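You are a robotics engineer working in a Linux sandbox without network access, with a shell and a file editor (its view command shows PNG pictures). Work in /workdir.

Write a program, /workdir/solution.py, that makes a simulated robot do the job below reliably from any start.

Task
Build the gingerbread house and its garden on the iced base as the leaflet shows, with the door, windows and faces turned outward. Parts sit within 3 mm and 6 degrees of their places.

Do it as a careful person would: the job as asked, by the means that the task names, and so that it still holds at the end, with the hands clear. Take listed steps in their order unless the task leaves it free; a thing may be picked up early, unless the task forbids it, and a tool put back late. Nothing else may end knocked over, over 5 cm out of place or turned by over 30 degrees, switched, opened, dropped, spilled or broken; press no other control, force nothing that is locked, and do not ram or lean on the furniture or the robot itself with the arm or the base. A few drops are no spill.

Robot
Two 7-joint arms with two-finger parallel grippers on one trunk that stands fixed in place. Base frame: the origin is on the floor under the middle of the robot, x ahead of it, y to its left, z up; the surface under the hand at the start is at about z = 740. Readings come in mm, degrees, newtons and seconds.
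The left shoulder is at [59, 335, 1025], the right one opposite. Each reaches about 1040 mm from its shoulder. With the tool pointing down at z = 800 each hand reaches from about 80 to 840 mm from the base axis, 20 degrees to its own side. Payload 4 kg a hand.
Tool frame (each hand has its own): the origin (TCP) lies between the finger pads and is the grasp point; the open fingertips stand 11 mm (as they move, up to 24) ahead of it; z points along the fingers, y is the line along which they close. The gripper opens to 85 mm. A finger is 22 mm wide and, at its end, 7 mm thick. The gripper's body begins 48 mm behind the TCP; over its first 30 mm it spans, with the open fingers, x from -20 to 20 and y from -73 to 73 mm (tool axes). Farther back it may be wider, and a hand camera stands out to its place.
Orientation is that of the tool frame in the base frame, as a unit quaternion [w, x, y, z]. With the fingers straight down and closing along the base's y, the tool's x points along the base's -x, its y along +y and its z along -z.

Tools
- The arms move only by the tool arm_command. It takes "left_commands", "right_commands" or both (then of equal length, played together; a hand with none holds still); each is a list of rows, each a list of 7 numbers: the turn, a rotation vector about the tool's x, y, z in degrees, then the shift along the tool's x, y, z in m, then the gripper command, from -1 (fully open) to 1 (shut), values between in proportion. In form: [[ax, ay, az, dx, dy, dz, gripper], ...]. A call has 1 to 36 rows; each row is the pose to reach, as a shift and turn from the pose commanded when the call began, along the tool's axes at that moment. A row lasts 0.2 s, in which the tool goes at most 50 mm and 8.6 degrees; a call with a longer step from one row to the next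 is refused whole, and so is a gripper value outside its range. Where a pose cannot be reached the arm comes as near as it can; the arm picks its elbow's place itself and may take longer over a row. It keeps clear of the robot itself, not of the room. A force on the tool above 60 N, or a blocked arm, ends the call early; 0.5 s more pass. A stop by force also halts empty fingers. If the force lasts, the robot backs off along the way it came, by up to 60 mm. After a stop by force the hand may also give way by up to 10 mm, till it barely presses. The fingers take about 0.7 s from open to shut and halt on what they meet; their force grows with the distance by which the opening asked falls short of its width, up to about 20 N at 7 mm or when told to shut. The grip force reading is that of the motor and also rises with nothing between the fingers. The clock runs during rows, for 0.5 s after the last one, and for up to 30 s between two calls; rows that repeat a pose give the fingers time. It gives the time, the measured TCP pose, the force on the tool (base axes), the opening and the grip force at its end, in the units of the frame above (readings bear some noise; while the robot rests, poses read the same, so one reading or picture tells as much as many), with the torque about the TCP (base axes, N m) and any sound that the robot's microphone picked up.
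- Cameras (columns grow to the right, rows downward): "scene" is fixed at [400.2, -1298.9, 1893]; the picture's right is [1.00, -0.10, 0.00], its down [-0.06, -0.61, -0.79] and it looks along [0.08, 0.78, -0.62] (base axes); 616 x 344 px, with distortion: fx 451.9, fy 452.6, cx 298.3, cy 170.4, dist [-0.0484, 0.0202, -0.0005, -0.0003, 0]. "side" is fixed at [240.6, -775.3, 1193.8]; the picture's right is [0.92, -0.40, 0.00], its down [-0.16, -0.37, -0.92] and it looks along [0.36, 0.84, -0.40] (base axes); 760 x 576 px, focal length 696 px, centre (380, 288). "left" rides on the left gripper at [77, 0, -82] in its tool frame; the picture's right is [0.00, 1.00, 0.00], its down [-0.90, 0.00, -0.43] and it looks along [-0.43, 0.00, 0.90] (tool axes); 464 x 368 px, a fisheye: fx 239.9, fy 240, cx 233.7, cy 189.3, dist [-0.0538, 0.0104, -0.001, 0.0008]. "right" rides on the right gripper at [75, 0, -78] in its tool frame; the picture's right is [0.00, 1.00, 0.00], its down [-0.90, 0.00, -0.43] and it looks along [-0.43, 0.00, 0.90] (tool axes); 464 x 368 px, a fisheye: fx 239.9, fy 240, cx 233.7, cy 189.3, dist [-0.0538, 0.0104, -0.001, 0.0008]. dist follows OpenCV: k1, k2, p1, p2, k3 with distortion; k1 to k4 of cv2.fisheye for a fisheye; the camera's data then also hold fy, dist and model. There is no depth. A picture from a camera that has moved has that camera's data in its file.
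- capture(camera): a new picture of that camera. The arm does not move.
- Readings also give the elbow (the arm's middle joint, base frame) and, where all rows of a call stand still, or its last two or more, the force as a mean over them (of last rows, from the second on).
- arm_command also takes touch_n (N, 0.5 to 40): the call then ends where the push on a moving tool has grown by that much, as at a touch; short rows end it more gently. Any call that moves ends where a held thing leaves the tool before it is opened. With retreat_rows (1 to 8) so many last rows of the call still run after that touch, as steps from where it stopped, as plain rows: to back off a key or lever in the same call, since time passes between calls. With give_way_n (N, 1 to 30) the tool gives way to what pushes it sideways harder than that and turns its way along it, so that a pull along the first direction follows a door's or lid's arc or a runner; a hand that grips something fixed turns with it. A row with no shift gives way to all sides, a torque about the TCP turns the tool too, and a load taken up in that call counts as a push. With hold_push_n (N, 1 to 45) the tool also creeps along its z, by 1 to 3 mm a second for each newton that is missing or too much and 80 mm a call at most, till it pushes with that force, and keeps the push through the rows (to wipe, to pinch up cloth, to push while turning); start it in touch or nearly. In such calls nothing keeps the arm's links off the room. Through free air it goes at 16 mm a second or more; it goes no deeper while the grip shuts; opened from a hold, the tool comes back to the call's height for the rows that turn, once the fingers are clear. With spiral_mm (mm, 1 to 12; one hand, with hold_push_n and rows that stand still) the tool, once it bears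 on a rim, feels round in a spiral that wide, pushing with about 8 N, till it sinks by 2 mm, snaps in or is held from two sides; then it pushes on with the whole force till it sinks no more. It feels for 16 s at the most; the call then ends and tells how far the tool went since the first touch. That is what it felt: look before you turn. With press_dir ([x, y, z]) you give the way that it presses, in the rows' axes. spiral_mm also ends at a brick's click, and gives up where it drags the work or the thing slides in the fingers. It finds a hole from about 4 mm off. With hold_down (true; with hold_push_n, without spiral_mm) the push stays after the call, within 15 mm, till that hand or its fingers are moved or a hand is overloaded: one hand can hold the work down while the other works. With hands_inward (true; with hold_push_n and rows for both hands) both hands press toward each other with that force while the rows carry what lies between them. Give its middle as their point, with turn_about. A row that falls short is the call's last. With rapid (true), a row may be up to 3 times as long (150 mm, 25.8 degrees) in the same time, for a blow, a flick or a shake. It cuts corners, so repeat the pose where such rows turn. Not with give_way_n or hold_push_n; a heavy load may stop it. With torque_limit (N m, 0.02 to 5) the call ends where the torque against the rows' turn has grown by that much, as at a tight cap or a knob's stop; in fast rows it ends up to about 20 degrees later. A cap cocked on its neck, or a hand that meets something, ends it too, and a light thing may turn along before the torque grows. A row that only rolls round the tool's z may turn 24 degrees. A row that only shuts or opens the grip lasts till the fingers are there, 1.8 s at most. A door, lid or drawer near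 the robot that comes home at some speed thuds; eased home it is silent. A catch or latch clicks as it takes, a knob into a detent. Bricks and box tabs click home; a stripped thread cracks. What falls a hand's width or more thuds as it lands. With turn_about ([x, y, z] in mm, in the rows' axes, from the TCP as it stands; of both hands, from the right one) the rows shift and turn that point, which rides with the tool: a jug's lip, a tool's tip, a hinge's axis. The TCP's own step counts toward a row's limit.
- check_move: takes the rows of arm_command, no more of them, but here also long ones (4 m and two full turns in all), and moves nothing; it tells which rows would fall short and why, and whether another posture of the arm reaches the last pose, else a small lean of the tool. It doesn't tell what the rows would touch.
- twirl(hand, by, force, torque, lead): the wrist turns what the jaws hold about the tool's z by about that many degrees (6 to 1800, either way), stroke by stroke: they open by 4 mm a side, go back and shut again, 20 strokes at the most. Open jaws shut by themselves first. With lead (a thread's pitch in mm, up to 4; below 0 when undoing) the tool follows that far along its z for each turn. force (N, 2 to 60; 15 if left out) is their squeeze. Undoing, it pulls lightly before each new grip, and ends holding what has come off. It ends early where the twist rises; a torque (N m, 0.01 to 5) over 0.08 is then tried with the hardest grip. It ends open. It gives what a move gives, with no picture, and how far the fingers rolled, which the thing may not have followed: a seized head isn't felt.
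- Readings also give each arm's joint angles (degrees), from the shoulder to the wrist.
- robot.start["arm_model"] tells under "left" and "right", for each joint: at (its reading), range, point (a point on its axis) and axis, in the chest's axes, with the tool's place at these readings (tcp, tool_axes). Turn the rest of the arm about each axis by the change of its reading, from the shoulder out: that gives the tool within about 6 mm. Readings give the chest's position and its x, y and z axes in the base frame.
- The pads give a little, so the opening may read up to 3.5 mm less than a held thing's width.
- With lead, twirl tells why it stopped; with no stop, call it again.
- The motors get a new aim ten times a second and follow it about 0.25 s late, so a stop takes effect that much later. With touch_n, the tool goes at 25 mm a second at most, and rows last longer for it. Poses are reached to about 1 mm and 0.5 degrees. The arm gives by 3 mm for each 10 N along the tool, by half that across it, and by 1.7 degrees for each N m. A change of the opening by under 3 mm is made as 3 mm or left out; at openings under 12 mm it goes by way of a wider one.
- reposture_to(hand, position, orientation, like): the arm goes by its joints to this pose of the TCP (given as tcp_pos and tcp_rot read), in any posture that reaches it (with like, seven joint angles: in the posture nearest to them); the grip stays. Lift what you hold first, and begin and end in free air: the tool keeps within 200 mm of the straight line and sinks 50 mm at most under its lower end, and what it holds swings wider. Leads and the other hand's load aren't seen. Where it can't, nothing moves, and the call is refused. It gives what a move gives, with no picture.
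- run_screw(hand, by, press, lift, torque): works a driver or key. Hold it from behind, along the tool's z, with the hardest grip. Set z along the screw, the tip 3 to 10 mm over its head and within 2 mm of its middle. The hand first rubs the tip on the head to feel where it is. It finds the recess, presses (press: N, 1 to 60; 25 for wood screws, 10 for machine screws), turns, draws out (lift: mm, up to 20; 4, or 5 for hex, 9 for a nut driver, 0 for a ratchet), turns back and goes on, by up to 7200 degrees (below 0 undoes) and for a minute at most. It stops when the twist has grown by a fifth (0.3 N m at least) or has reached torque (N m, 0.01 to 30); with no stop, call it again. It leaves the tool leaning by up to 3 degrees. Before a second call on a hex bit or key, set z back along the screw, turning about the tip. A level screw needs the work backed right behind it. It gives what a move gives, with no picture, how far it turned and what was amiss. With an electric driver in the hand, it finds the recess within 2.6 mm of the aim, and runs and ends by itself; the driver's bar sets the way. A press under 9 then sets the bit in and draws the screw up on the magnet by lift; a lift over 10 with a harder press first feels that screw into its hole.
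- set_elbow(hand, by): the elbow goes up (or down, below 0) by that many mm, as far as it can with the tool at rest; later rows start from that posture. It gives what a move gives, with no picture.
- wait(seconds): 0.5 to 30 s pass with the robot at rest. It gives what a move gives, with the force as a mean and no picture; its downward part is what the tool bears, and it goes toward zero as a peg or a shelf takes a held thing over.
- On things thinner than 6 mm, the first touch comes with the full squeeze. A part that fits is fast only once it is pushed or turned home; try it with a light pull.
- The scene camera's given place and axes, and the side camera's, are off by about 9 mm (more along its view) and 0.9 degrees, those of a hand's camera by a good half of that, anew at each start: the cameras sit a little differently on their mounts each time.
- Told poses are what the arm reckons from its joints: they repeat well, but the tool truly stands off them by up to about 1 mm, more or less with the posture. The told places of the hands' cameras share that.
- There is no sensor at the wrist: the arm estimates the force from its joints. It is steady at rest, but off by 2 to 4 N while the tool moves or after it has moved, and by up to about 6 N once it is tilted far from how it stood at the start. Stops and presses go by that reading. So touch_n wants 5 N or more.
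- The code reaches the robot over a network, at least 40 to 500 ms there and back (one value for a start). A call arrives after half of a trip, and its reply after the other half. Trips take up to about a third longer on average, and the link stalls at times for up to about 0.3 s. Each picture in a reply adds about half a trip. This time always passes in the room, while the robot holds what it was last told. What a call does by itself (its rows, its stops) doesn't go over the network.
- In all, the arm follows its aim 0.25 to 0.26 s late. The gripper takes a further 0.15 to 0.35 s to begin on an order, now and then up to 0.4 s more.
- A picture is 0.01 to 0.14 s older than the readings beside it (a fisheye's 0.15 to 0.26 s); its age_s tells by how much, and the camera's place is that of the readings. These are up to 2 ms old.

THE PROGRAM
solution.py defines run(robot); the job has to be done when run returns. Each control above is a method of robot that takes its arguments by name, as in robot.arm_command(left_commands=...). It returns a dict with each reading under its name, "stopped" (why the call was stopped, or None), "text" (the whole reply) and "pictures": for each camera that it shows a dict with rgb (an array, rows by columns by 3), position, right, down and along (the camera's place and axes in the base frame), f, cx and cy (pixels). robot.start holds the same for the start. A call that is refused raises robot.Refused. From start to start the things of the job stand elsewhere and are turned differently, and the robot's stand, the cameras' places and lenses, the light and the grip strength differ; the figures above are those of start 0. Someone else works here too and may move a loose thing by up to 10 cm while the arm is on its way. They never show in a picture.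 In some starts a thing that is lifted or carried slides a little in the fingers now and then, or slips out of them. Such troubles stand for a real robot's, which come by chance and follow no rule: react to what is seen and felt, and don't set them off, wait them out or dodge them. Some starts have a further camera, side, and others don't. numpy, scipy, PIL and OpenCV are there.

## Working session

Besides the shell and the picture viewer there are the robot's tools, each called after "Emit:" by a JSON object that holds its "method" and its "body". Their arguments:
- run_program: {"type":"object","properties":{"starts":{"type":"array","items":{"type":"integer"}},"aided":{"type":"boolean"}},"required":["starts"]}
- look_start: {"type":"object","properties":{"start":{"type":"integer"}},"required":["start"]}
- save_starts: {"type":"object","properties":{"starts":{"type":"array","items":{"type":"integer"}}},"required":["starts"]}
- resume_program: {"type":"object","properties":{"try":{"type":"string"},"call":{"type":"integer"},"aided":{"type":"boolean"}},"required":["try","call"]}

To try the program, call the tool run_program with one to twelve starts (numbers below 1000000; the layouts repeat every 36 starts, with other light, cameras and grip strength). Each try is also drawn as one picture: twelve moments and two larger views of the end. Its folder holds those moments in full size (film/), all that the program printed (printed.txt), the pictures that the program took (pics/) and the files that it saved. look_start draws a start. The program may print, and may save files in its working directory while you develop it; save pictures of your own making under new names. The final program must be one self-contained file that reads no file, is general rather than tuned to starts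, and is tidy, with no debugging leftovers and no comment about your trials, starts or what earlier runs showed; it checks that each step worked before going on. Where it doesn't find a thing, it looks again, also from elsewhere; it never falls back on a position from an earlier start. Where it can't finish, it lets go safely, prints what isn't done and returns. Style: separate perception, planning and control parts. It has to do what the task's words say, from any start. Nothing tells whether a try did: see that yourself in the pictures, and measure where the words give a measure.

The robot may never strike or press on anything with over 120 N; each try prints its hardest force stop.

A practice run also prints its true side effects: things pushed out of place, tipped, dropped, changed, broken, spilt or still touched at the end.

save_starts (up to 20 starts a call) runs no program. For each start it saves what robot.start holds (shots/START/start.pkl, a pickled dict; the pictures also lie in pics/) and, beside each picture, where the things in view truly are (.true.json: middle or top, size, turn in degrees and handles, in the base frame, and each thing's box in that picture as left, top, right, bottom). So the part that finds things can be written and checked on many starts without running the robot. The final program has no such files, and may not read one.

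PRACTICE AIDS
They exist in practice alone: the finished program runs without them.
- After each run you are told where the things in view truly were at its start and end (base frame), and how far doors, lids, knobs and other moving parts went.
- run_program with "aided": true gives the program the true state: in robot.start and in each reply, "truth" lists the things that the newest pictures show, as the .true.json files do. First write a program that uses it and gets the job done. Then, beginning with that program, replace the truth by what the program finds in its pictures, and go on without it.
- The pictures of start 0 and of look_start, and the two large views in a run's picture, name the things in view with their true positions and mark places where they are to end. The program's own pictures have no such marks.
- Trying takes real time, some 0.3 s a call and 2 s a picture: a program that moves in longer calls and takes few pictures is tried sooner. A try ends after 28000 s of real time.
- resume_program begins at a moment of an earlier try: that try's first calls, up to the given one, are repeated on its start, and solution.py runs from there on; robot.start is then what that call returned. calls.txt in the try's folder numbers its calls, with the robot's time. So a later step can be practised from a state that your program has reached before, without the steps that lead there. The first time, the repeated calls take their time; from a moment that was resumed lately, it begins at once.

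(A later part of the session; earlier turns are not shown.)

View /workdir/runs/051_start84/film.png

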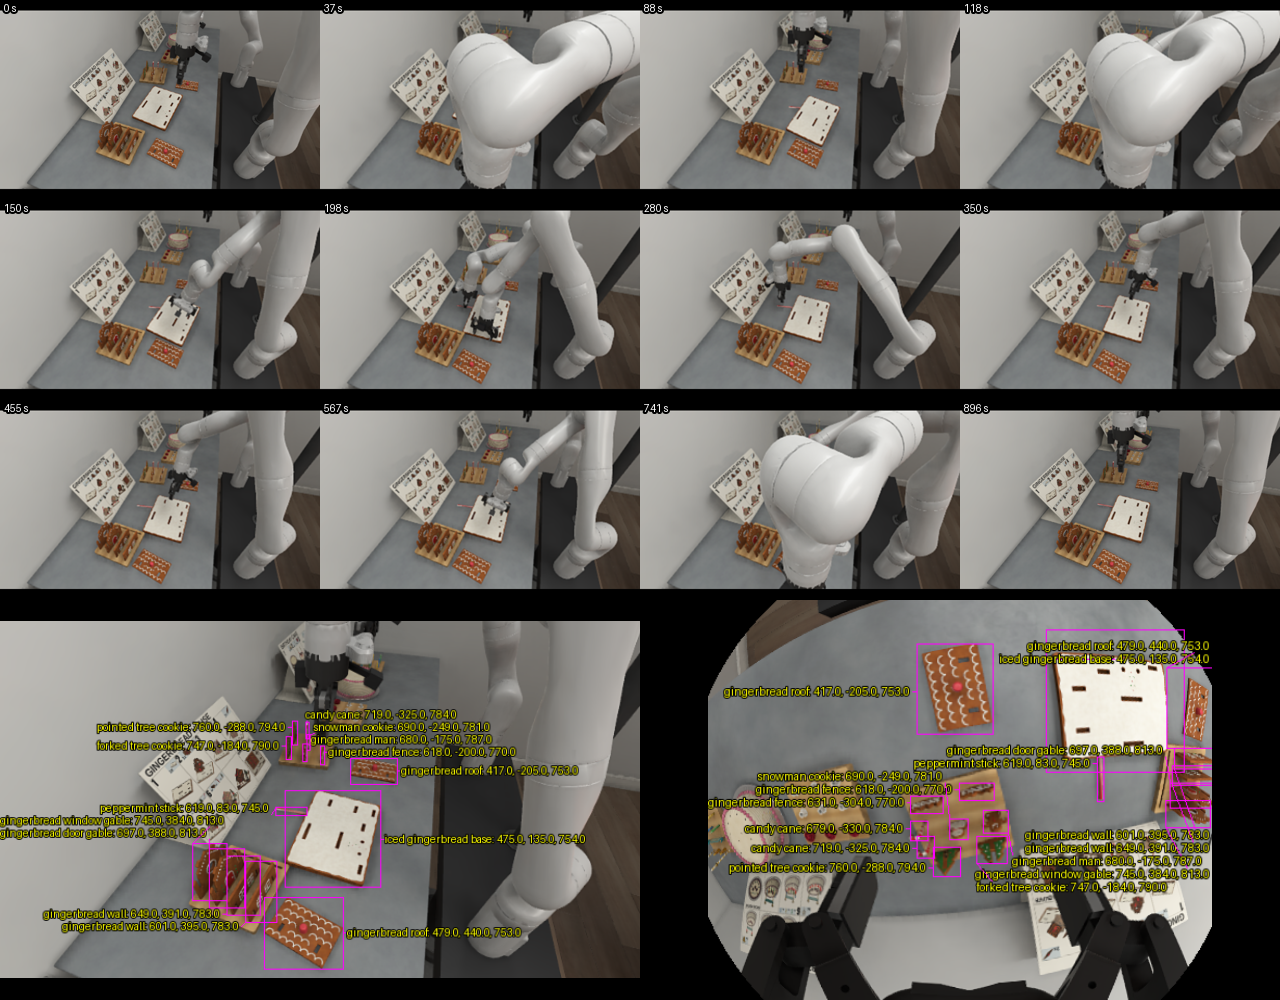

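```bash
cd /workdir && wc -l src/*.py && cp -r src src_bak_ctx9 && cat src/1_geometry.py src/2_kit.py
```

```text
   279 src/1_geometry.py
   177 src/2_kit.py
   530 src/3_perception.py
   514 src/4_planning.py
   125 src/5_control.py
   392 src/6_job.py
  2017 total
"""Builds the gingerbread house and its garden on the iced base, as the leaflet shows.

Lengths are in mm, angles in degrees, poses are 4 x 4 matrices. The parts of this file:
geometry, the kit, perception, planning, control and the job itself.
"""
import contextlib
import functools
import itertools
import math

import cv2
import numpy as np
from scipy.spatial.transform import Rotation

# =====================================================================================
# Geometry
# =====================================================================================

UP = np.array([0.0, 0.0, 1.0])
inverse = np.linalg.inv
norm = np.linalg.norm


def unit(v):
    v = np.asarray(v, float)
    return v / np.maximum(norm(v, axis=-1, keepdims=True), 1e-9)


def dot(a, b):
    return (a * b).sum(-1)


def make_pose(rotation, position):
    pose = np.eye(4)
    pose[:3, :3], pose[:3, 3] = rotation, position
    return pose


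def frame(x=0.0, y=0.0, z=0.0, rx=0.0, ry=0.0, rz=0.0):
    """A pose from turns about the fixed x, y and z axes, followed by a shift."""
    (cx, sx), (cy, sy), (cz, sz) = ((math.cos(math.radians(a)), math.sin(math.radians(a))) for a in (rx, ry, rz))
    return np.array([[cz * cy, cz * sy * sx - sz * cx, cz * sy * cx + sz * sx, x],
                     [sz * cy, sz * sy * sx + cz * cx, sz * sy * cx - cz * sx, y],
                     [-sy, cy * sx, cy * cx, z], [0.0, 0.0, 0.0, 1.0]])


def from_step(step):
    """A pose from six numbers: a shift and a rotation vector."""
    return make_pose(Rotation.from_rotvec(step[3:], degrees=True).as_matrix(), step[:3])


def to_step(pose):
    return np.r_[pose[:3, 3], Rotation.from_matrix(pose[:3, :3]).as_rotvec(degrees=True)]


def apply(pose, points):
    return np.asarray(points, float) @ pose[:3, :3].T + pose[:3, 3]


def shifted(pose, shift):
    return make_pose(pose[:3, :3], pose[:3, 3] + shift)


def turned(pose, rotation_vector, point):
    """The pose after a turn about an axis through a point, both in the outer frame."""
    turn = Rotation.from_rotvec(rotation_vector, degrees=True).as_matrix()
    return make_pose(turn, point - turn @ point) @ pose


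def spun(pose, angle):
    return turned(pose, UP * angle, pose[:3, 3])


def gap(a, b):
    """The distance and the angle between two poses."""
    step = to_step(inverse(a) @ b)
    return norm(step[:3]), norm(step[3:])


def even_steps(poses, shift, turn):
    """Poses along a path, its first left out, each at most a shift and a turn from the one before."""
    steps = [to_step(inverse(a) @ b) for a, b in zip(poses, poses[1:])]
    done = np.cumsum([0] + [max(norm(step[:3]) / shift, norm(step[3:]) / turn, 1e-6) for step in steps])
    stations = np.interp(np.linspace(0, done[-1], math.ceil(done[-1]) + 1)[1:-1], done, range(len(done)))
    return [poses[int(s)] @ from_step(steps[int(s)] * (s % 1)) for s in stations] + poses[-1:]


def heading(pose):
    return math.degrees(math.atan2(pose[1, 0], pose[0, 0]))


def slant(pose):
    return math.degrees(math.acos(min(1.0, pose[2, 2])))


def level(pose):
    return frame(*pose[:3, 3], rz=heading(pose))


def direction(angle):
    return np.array([math.cos(math.radians(angle)), math.sin(math.radians(angle)), 0.0])


def along_line(point, line):
    """The pose at a point whose x runs along a line and whose y is level."""
    y = unit(np.cross(UP, line))
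    return make_pose(np.c_[unit(line), y, np.cross(unit(line), y)], point)


def smooth(share):
    share = min(max(share, 0.0), 1.0)
    return share * share * (3 - 2 * share)


def arc(x, y, radius, start, stop, count):
    return [(x, y) + radius * direction(a)[:2] for a in np.linspace(start, stop, count)]


def circle(x, y, radius, count=16):
    return arc(x, y, radius, 0, 360, count + 1)[:-1]


def rectangle(x, y, width, depth):
    return [(x + i * width / 2, y + j * depth / 2) for i, j in ((-1, -1), (1, -1), (1, 1), (-1, 1))]


def mirrored(half):
    """A whole outline from its right half, which runs from the bottom to the top."""
    return list(half) + [(-x, y) for x, y in reversed(half) if abs(x) > 1e-6]


def spread(length, spacing):
    """Evenly spaced fractions of a length, clear of both ends."""
    count = max(1, round(length / spacing))
    return (np.arange(count) + 0.5) / count


# Colour classes, as bits
BROWN, TAN, GREY, WHITE, RED, GREEN, DARK = (1 << k for k in range(7))
PALE = GREY | WHITE
ANY = BROWN | TAN | PALE | RED | GREEN

# Kinds of feature: the outline against the background, an edge on a face, a thin line on a face
OUTLINE, EDGE, LINE = range(3)


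class Features:
    """Points on a model where a picture shows a change of colour.

    Each has five vectors (point, tangent, outward direction, the normals of the two faces that
    meet there) and three numbers (kind, colours inside, colours outside).
    """

    def __init__(self, vectors=(), codes=()):
        self.vectors = np.array(vectors, float).reshape(-1, 5, 3)
        self.codes = np.array(codes, int).reshape(-1, 3)

    def __add__(self, other):
        return Features(np.r_[self.vectors, other.vectors], np.r_[self.codes, other.codes])

    def __getitem__(self, chosen):
        return Features(self.vectors[chosen], self.codes[chosen])

    def __len__(self):
        return len(self.codes)

    def moved(self, pose):
        vectors = self.vectors @ pose[:3, :3].T
        vectors[:, 0] += pose[:3, 3]
        return Features(vectors, self.codes)


def marks(points, height, kind, inside, outside, closed=False, spacing=4.0):
    """Features along a line on a face that looks along z; its inside lies on the left."""
    points = [np.array([x, y, height]) for x, y in points]
    vectors = []
    for a, b in zip(points, points[1:] + points[:1] * closed):
        tangent = unit(b - a)
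        vectors += [(a + (b - a) * f, tangent, np.cross(tangent, UP), UP, UP) for f in spread(norm(b - a), spacing)]
    return Features(vectors, [(kind, inside, outside)] * len(vectors))


class Prism:
    """A counter-clockwise polygon drawn out along its z, set into a model by a pose."""

    def __init__(self, outline, low, high, colour, place=np.eye(4)):
        self.corners = np.array(outline, float)
        self.sides = np.roll(self.corners, -1, axis=0) - self.corners
        self.low, self.high, self.colour, self.place = low, high, colour, place
        self.bounds = np.array([np.r_[self.corners.min(0), low], np.r_[self.corners.max(0), high]])

    def features(self, spacing, outside, caps=True):
        vectors = []
        tangents = unit(np.c_[self.sides, np.zeros(len(self.sides))])
        normals = np.cross(tangents, UP)
        for k, (corner, side) in enumerate(zip(self.corners, self.sides)):
            for z, cap in ((self.low, -UP), (self.high, UP)) * caps:
                vectors += [(np.r_[corner + side * f, z], tangents[k], normals[k] + cap, normals[k], cap)
                            for f in spread(norm(side), spacing)]
            if np.cross(tangents[k - 1], tangents[k])[2] > 0.01:
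                length = self.high - self.low
                vectors += [(np.r_[corner, self.low + length * f], UP, normals[k - 1] + normals[k],
                             normals[k - 1], normals[k]) for f in spread(length, min(spacing, length / 3))]
        return Features(vectors, [(OUTLINE, self.colour, outside)] * len(vectors)).moved(self.place)

    def cloud(self):
        """Points on the surface, for collision checks."""
        contour = self.corners.astype(np.float32)
        flat = [c + s * f for c, s in zip(self.corners, self.sides) for f in np.arange(0, 1, 1 / math.ceil(norm(s) / 8))]
        grid = itertools.product(*(np.arange(a + 7, b, 14.0) for a, b in self.bounds.T[:2]))
        flat += [p for p in grid if cv2.pointPolygonTest(contour, p, False) > 0]
        heights = np.linspace(self.low, self.high, 2 + int((self.high - self.low) / 19))
        return apply(self.place, [(x, y, z) for x, y in flat for z in heights])

    def entry(self, pose, origin, rays):
        """How many ray lengths from the origin each ray enters the prism (infinite for a miss)."""
        back = inverse(pose @ self.place)
        start, rays = apply(back, origin), rays @ back[:3, :3].T + 1e-9
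        limits = (self.bounds[:, None] - start) / rays
        first, last = limits.min(0), limits.max(0)
        near = (first.max(1) < last.min(1)) & (last.min(1) > 0)
        result = np.full(len(rays), np.inf)
        if near.any():
            ray, first, last = rays[near, None], first[near, 2:], last[near, 2:]
            to = self.corners - start[:2]
            cross = ray[..., 0] * self.sides[:, 1] - ray[..., 1] * self.sides[:, 0] + 1e-15
            at = (to[:, 0] * self.sides[:, 1] - to[:, 1] * self.sides[:, 0]) / cross
            along = (to[:, 0] * ray[..., 1] - to[:, 1] * ray[..., 0]) / cross
            crossed = (along >= 0) & (along < 1) & (at > first)
            through_side = np.where(crossed & (at < last), at, np.inf).min(1)
            result[near] = np.where(crossed.sum(1) % 2 == 1, first[:, 0], through_side)
        return result


def first_hits(solids, origin, rays):
    """Where each ray first meets one of the solids (pairs of a prism and a pose), and its colour (0 for a miss)."""
    entries = np.array([solid.entry(pose, origin, rays) for solid, pose in solids])
    colours = np.array([solid.colour for solid, _ in solids])
    return entries.min(0), colours[entries.argmin(0)] * np.isfinite(entries.min(0))


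def solids_of(things):
    return [(solid, thing.pose) for thing in things for solid in thing.model.solids]


def margin(model, pose, cloud):
    """The level distance of points from the outline of a thing; below 0 where they lie inside it."""
    beyond = np.abs(apply(inverse(level(pose)), cloud) - model.middle)[:, :2] - np.ptp(model.bounds, axis=0)[:2] / 2
    return (norm(np.maximum(beyond, 0), axis=1) + np.minimum(beyond.max(1), 0)).min()


class Model:
    """The shape and the look of one kind of thing."""

    def __init__(self, solids, features):
        self.solids, self.features = solids, features
        self.cloud = np.vstack([solid.cloud() for solid in solids])
        self.bounds = np.array([self.cloud.min(0), self.cloud.max(0)])
        self.middle = self.bounds.mean(0)


class Thing:
    """A thing in the room. It moves with its parent: a rack, the base or a hand."""

    def __init__(self, name, model, local, parent=None):
        self.name, self.model, self.local, self.parent = name, model, local, parent

    @property
    def pose(self):
        return self.local if self.parent is None else self.parent.pose @ self.local

    def put(self, pose, parent):
        self.parent = parent
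        self.local = pose if parent is None else inverse(parent.pose) @ pose

    def correct(self, change):
        self.put(change @ self.pose, self.parent)


# =====================================================================================
# The kit and the gripper
# =====================================================================================

TABLE_Z = 740.0
BASE_SIZE, RACK_SIZE, ROOF_SIZE = (300.0, 220.0, 16.0), (200.0, 190.0, 18.0), (104.0, 160.0, 7.0)
LEAFLET_FOOT = (380.0, 50.0, 0.0)
STICK_LENGTH, STICK_RADIUS = 150.0, 5.0
TAB_DEPTH = 12.0
APEX, PITCH = 121.6, 40.0
HOOK = (10.0, 0.0, 50.0)    # the centre of a cane's bend
STANDING = frame(rx=90)     # a standing cookie: x across, z up, its iced face toward -y


def tab(half):
    return [(half - 1.5, -TAB_DEPTH), (half, 1.5 - TAB_DEPTH), (half, 0)]


def on_slope(down, out):
    c, s = direction(PITCH)[:2]
    return down * c + out * s, APEX - down * s + out * c


def cookie(half_outline, icing=Features(), colour=BROWN):
    plate = Prism(mirrored(half_outline), -3.5, 3.5, colour, STANDING)
    return Model([plate], plate.features(3.0, ANY & ~colour & ~RED) + icing.moved(STANDING))


def piping(lines, height):
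    return sum((marks(line, height, LINE, PALE, BROWN) for line in lines), Features())


def slab(size, colour):
    """A board with rounded corners and its origin in the middle of its top."""
    x, y, radius = size[0] / 2 - 5, size[1] / 2 - 5, 5
    return Prism(mirrored(arc(x, -y, radius, -90, 0, 3) + arc(x, y, radius, 0, 90, 3)), -size[2], 0, colour)


def rod(start, end, radius, colour):
    axis = unit(np.subtract(end, start))
    side = unit(np.cross([0.3, 1.0, 0.1], axis))
    place = make_pose(np.c_[side, np.cross(axis, side), axis], start)
    return Prism(circle(0, 0, radius, 12), 0, norm(np.subtract(end, start)), colour, place)


def make_base():
    """The base, and a model of its slots alone."""
    slots = [(HOUSE_X, y, 63.4) for y in GABLE_Y] + [(x, y, 31.2) for x, y in GARDEN_SLOTS.values()]
    outlines = [rectangle(x, y, length, 10.3) for x, y, length in slots]
    outlines += [circle(x, CANE_Y, 5.55, 12) for x in CANE_X]
    cake, icing = slab(BASE_SIZE, BROWN), Prism(rectangle(0, 0, BASE_SIZE[0] - 20, BASE_SIZE[1] - 20), -1, 0.05, WHITE)
    mouths = [Prism(rectangle(x, y, length + 3, 13), 0, 0.1, BROWN) for x, y, length in slots]
    rim, edges = cake.features(7.0, PALE), sum((marks(o, 0, EDGE, BROWN, PALE, True, 3.5) for o in outlines), Features())
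    return Model([cake, icing] + mouths, edges + rim[rim.vectors[:, 0, 2] < -1]), Model([icing], edges)


def make_leaflet():
    """It leans back toward +y. The origin is the middle of the strip of table under its foot."""
    width, depth = LEAFLET_FOOT[:2]
    sheet = Prism(rectangle(0, 150, width, 300), -0.2, 0, WHITE, frame(y=-depth / 2, rx=58.5))
    foot = marks([(-width / 2, 110), (-width / 2, 0), (width / 2, 0), (width / 2, 110)], 0, EDGE, PALE, GREY, spacing=5.0)
    return Model([sheet], foot.moved(sheet.place))


def make_rack():
    board = slab(RACK_SIZE, TAN)
    return Model([board], board.features(7.0, PALE))


def make_roof():
    """Origin under the knob; x runs from the ridge to the eave and y along the ridge."""
    plate = Prism(rectangle(0, 0, *ROOF_SIZE[:2]), 0, 7, BROWN)
    knob = Prism(circle(0, 0, 9.6), 7, 24, RED)
    rows = {-46: range(-7, 8, 2), -26: (-2, 0, 2), -6: (-7, -5, -3, 3, 5, 7), 16.5: range(-6, 7, 2), 38: range(-7, 8, 2)}
    scallops = [arc(x, 9.5 * k, 9.5, -60, 60, 4) for x, places in rows.items() for k in places]
    holes = [marks(rectangle(-21, y, 20.2, 9.2), 7, EDGE, PALE, BROWN, True) for y in (-50, 50)]
    features = plate.features(6.0, PALE | TAN) + knob.features(6.0, BROWN, False) + piping(scallops, 7.6)
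    return Model([plate, knob], sum(holes, features))


def make_cane():
    """Origin where the stem enters its hole; the hook points along x. Only the hook's stripes are always alike."""
    path = [(x, 0, z) for x, z in [(0, -TAB_DEPTH), (0, HOOK[2])] + arc(HOOK[0], HOOK[2], 10.7, 160, -20, 10)]
    colours = [RED | PALE] + [RED, RED, PALE, PALE] * 3
    rods, features = [rod(a, b, 3.9, colour) for a, b, colour in zip(path, path[1:], colours)], Features()
    for piece in rods[1:]:
        features += piece.features(1.5, ~RED if piece.colour == RED else BROWN | TAN, False)
    for k, angle in enumerate(range(140, 0, -40)):
        joint = frame(*HOOK, ry=-angle) @ frame(10.7)
        features += Features([(3.9 * d, np.cross(UP, d), UP * (-1) ** (k + 1), d, d) for d in map(direction, range(0, 360, 15))],
                             [(EDGE, RED, PALE | DARK)] * 24).moved(joint)
    return Model(rods, features)


def make_stick():
    """Origin in its middle; it lies along x."""
    body = rod((-STICK_LENGTH / 2, 0, 0), (STICK_LENGTH / 2, 0, 0), STICK_RADIUS, RED | PALE)
    return Model([body], body.features(4.0, BROWN))


# Where the parts go, in the frame of the base, whose garden lies toward -y
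HOUSE_X, GABLE_Y = -30.0, (-15.0, 85.0)
CANE_X, CANE_Y = (-58.0, -14.0), -80.0
GARDEN_SLOTS = {"gingerbread man": (40.0, -72.0), "snowman": (105.0, -35.0), "forked tree": (105.0, 50.0),
                "left fence": (-108.0, -92.0), "right fence": (108.0, -92.0)}

GABLE_OUTLINE = (tab(30) + [(66, 0), (66, 66.2), (55.7, 74.8), (54.35, 72), (54.35, 36), (45.65, 36), (45.65, 72),
                            (44.2, 76), (44.2, 84.5)]
                 + [on_slope(*p) for p in ((40, 0), (40, 9), (38, 12), (24, 12), (22, 9), (22, 0), (0, 0))])
TREE_SIDE = [(33, 0), (33, 13), (17.5, 35), (26, 35), (13.5, 57), (20.5, 57)]
WINDOW_BARS = [line for s in (-1, 1) for k in (-1, 0, 1)
               for line in ([(21 * s + 12 * k, 22), (21 * s + 12 * k, 46)], [(11 * s, 34 + 14 * k), (31 * s, 34 + 14 * k)])]
FENCE_BARS = [[(x, 4), (x, 26)] for x in (-25.5, -8.5, 8.5, 25.5)] + [[(-29, z), (29, z)] for z in (9.5, 19.5)]

BASE, SLOTS = make_base()
LEAFLET = make_leaflet()
RACK = make_rack()
ROOF = make_roof()
CANE = make_cane()
STICK = make_stick()
DOOR_GABLE = cookie(GABLE_OUTLINE, marks([(15, 7)] + arc(0, 35.5, 15, 0, 180, 9) + [(-15, 7)], 4, EDGE, RED, ANY & ~RED))
WINDOW_GABLE = cookie(GABLE_OUTLINE)
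WALL = cookie([(43.7, 0), (45.65, 3), (45.65, 38), (54.35, 38), (54.35, 3), (56.3, 0), (68, 0), (68, 74)],
              piping(WINDOW_BARS, 4))
FENCE = cookie(tab(14) + [(34, 0), (34, 25.5), (25.5, 35), (17, 25.5), (8.5, 35), (0, 25.5)], piping(FENCE_BARS, 4))
MAN = cookie(tab(14) + [(17.3, 6), (16, 11), (10.7, 19.5), (10.7, 34)] + arc(19, 40, 6, -90, 90, 5)
             + arc(0, 57, 12, -66, 90, 7))
SNOWMAN = cookie(tab(14) + arc(0, 17, 20, -45, 66, 7) + arc(0, 46, 13, -45, 90, 6),
                 marks(arc(0, 17, 18.3, -45, 225, 16), 3.8, EDGE, PALE, BROWN | TAN))
FORKED_TREE = cookie(tab(14) + TREE_SIDE + [(10.5, 76), (5.8, 76), (4.35, 73), (4.35, 40)], colour=BROWN | GREEN)
POINTED_TREE = cookie([(0, 42), (4.35, 42), (4.35, 3), (5.8, 0)] + TREE_SIDE + [(0, 96)], colour=BROWN | GREEN)

# What stands in each rack: name, model and pose in the rack's frame, whose front lies toward -y
RACK_CONTENTS = {
    "wall rack": [("window gable", WINDOW_GABLE, frame(-12.5, 72)), ("door gable", DOOR_GABLE, frame(-12.5, 24)),
                  ("rear wall", WALL, frame(-12.5, -24, -TAB_DEPTH)), ("front wall", WALL, frame(-12.5, -72, -TAB_DEPTH))],
    "garden rack": [("forked tree", FORKED_TREE, frame(-52, 65)), ("pointed tree", POINTED_TREE, frame(52, 65, -TAB_DEPTH)),
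                    ("gingerbread man", MAN, frame(-70, 0)), ("snowman", SNOWMAN, frame(4, 0)),
                    ("first fence", FENCE, frame(-52, -65)), ("second fence", FENCE, frame(52, -65)),
                    ("front cane", CANE, frame(72.6, -20, ry=5.5)), ("rear cane", CANE, frame(72.6, 20, ry=5.5))]}


def on_table(model, pose):
    """The pose in which a thing rests level on the table there."""
    return frame(*pose[:2, 3], TABLE_Z - model.bounds[0, 2], rz=heading(pose))


CAMERA = np.array([76.0, 0.0, -80.0])       # in the tool frame


def fingertip(opening):
    """How far the fingertips stand ahead of the TCP."""
    return math.sqrt(57.0 ** 2 - (opening / 2 - 5) ** 2) - 32.6


def finger_boxes(opening):
    """Boxes (lowest and highest corner, in the tool frame) around the fingers and their links."""
    h, t = opening / 2, fingertip(opening)
    finger = [(11, h, h + 7.5, t - 38, t), (11, h, h + 14, t - 43, t - 6), (14, h, min(h + 33, 74), t - 54, t - 42),
              (17, min(h, 15), min(h + 46, 74), t - 70, t - 54)]
    boxes = [((-x, a, z0), (x, b, z1)) for x, y0, y1, z0, z1 in finger for a, b in ((y0, y1), (-y1, -y0))]
    span = 66 + opening / 10
    return np.array(boxes + [((-20, -span, -88), (20, span, -46))])


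def hand_boxes(opening):
    """The fingers, the gripper's body, the cameras and the wrist."""
    rest = [((-57, -45, -190), (39, 45, -78)), ((39, -18, -125), (101, 18, -79)),
            ((39, -48, -190), (86, 48, -120)), ((-48, -48, -360), (48, 48, -190))]
    return np.r_[finger_boxes(opening), rest]


@functools.cache
def hand_model(opening):
    return Model([Prism(rectangle(*(a + b)[:2] / 2, *(b - a)[:2]), a[2], b[2], DARK) for a, b in hand_boxes(opening)], Features())
```

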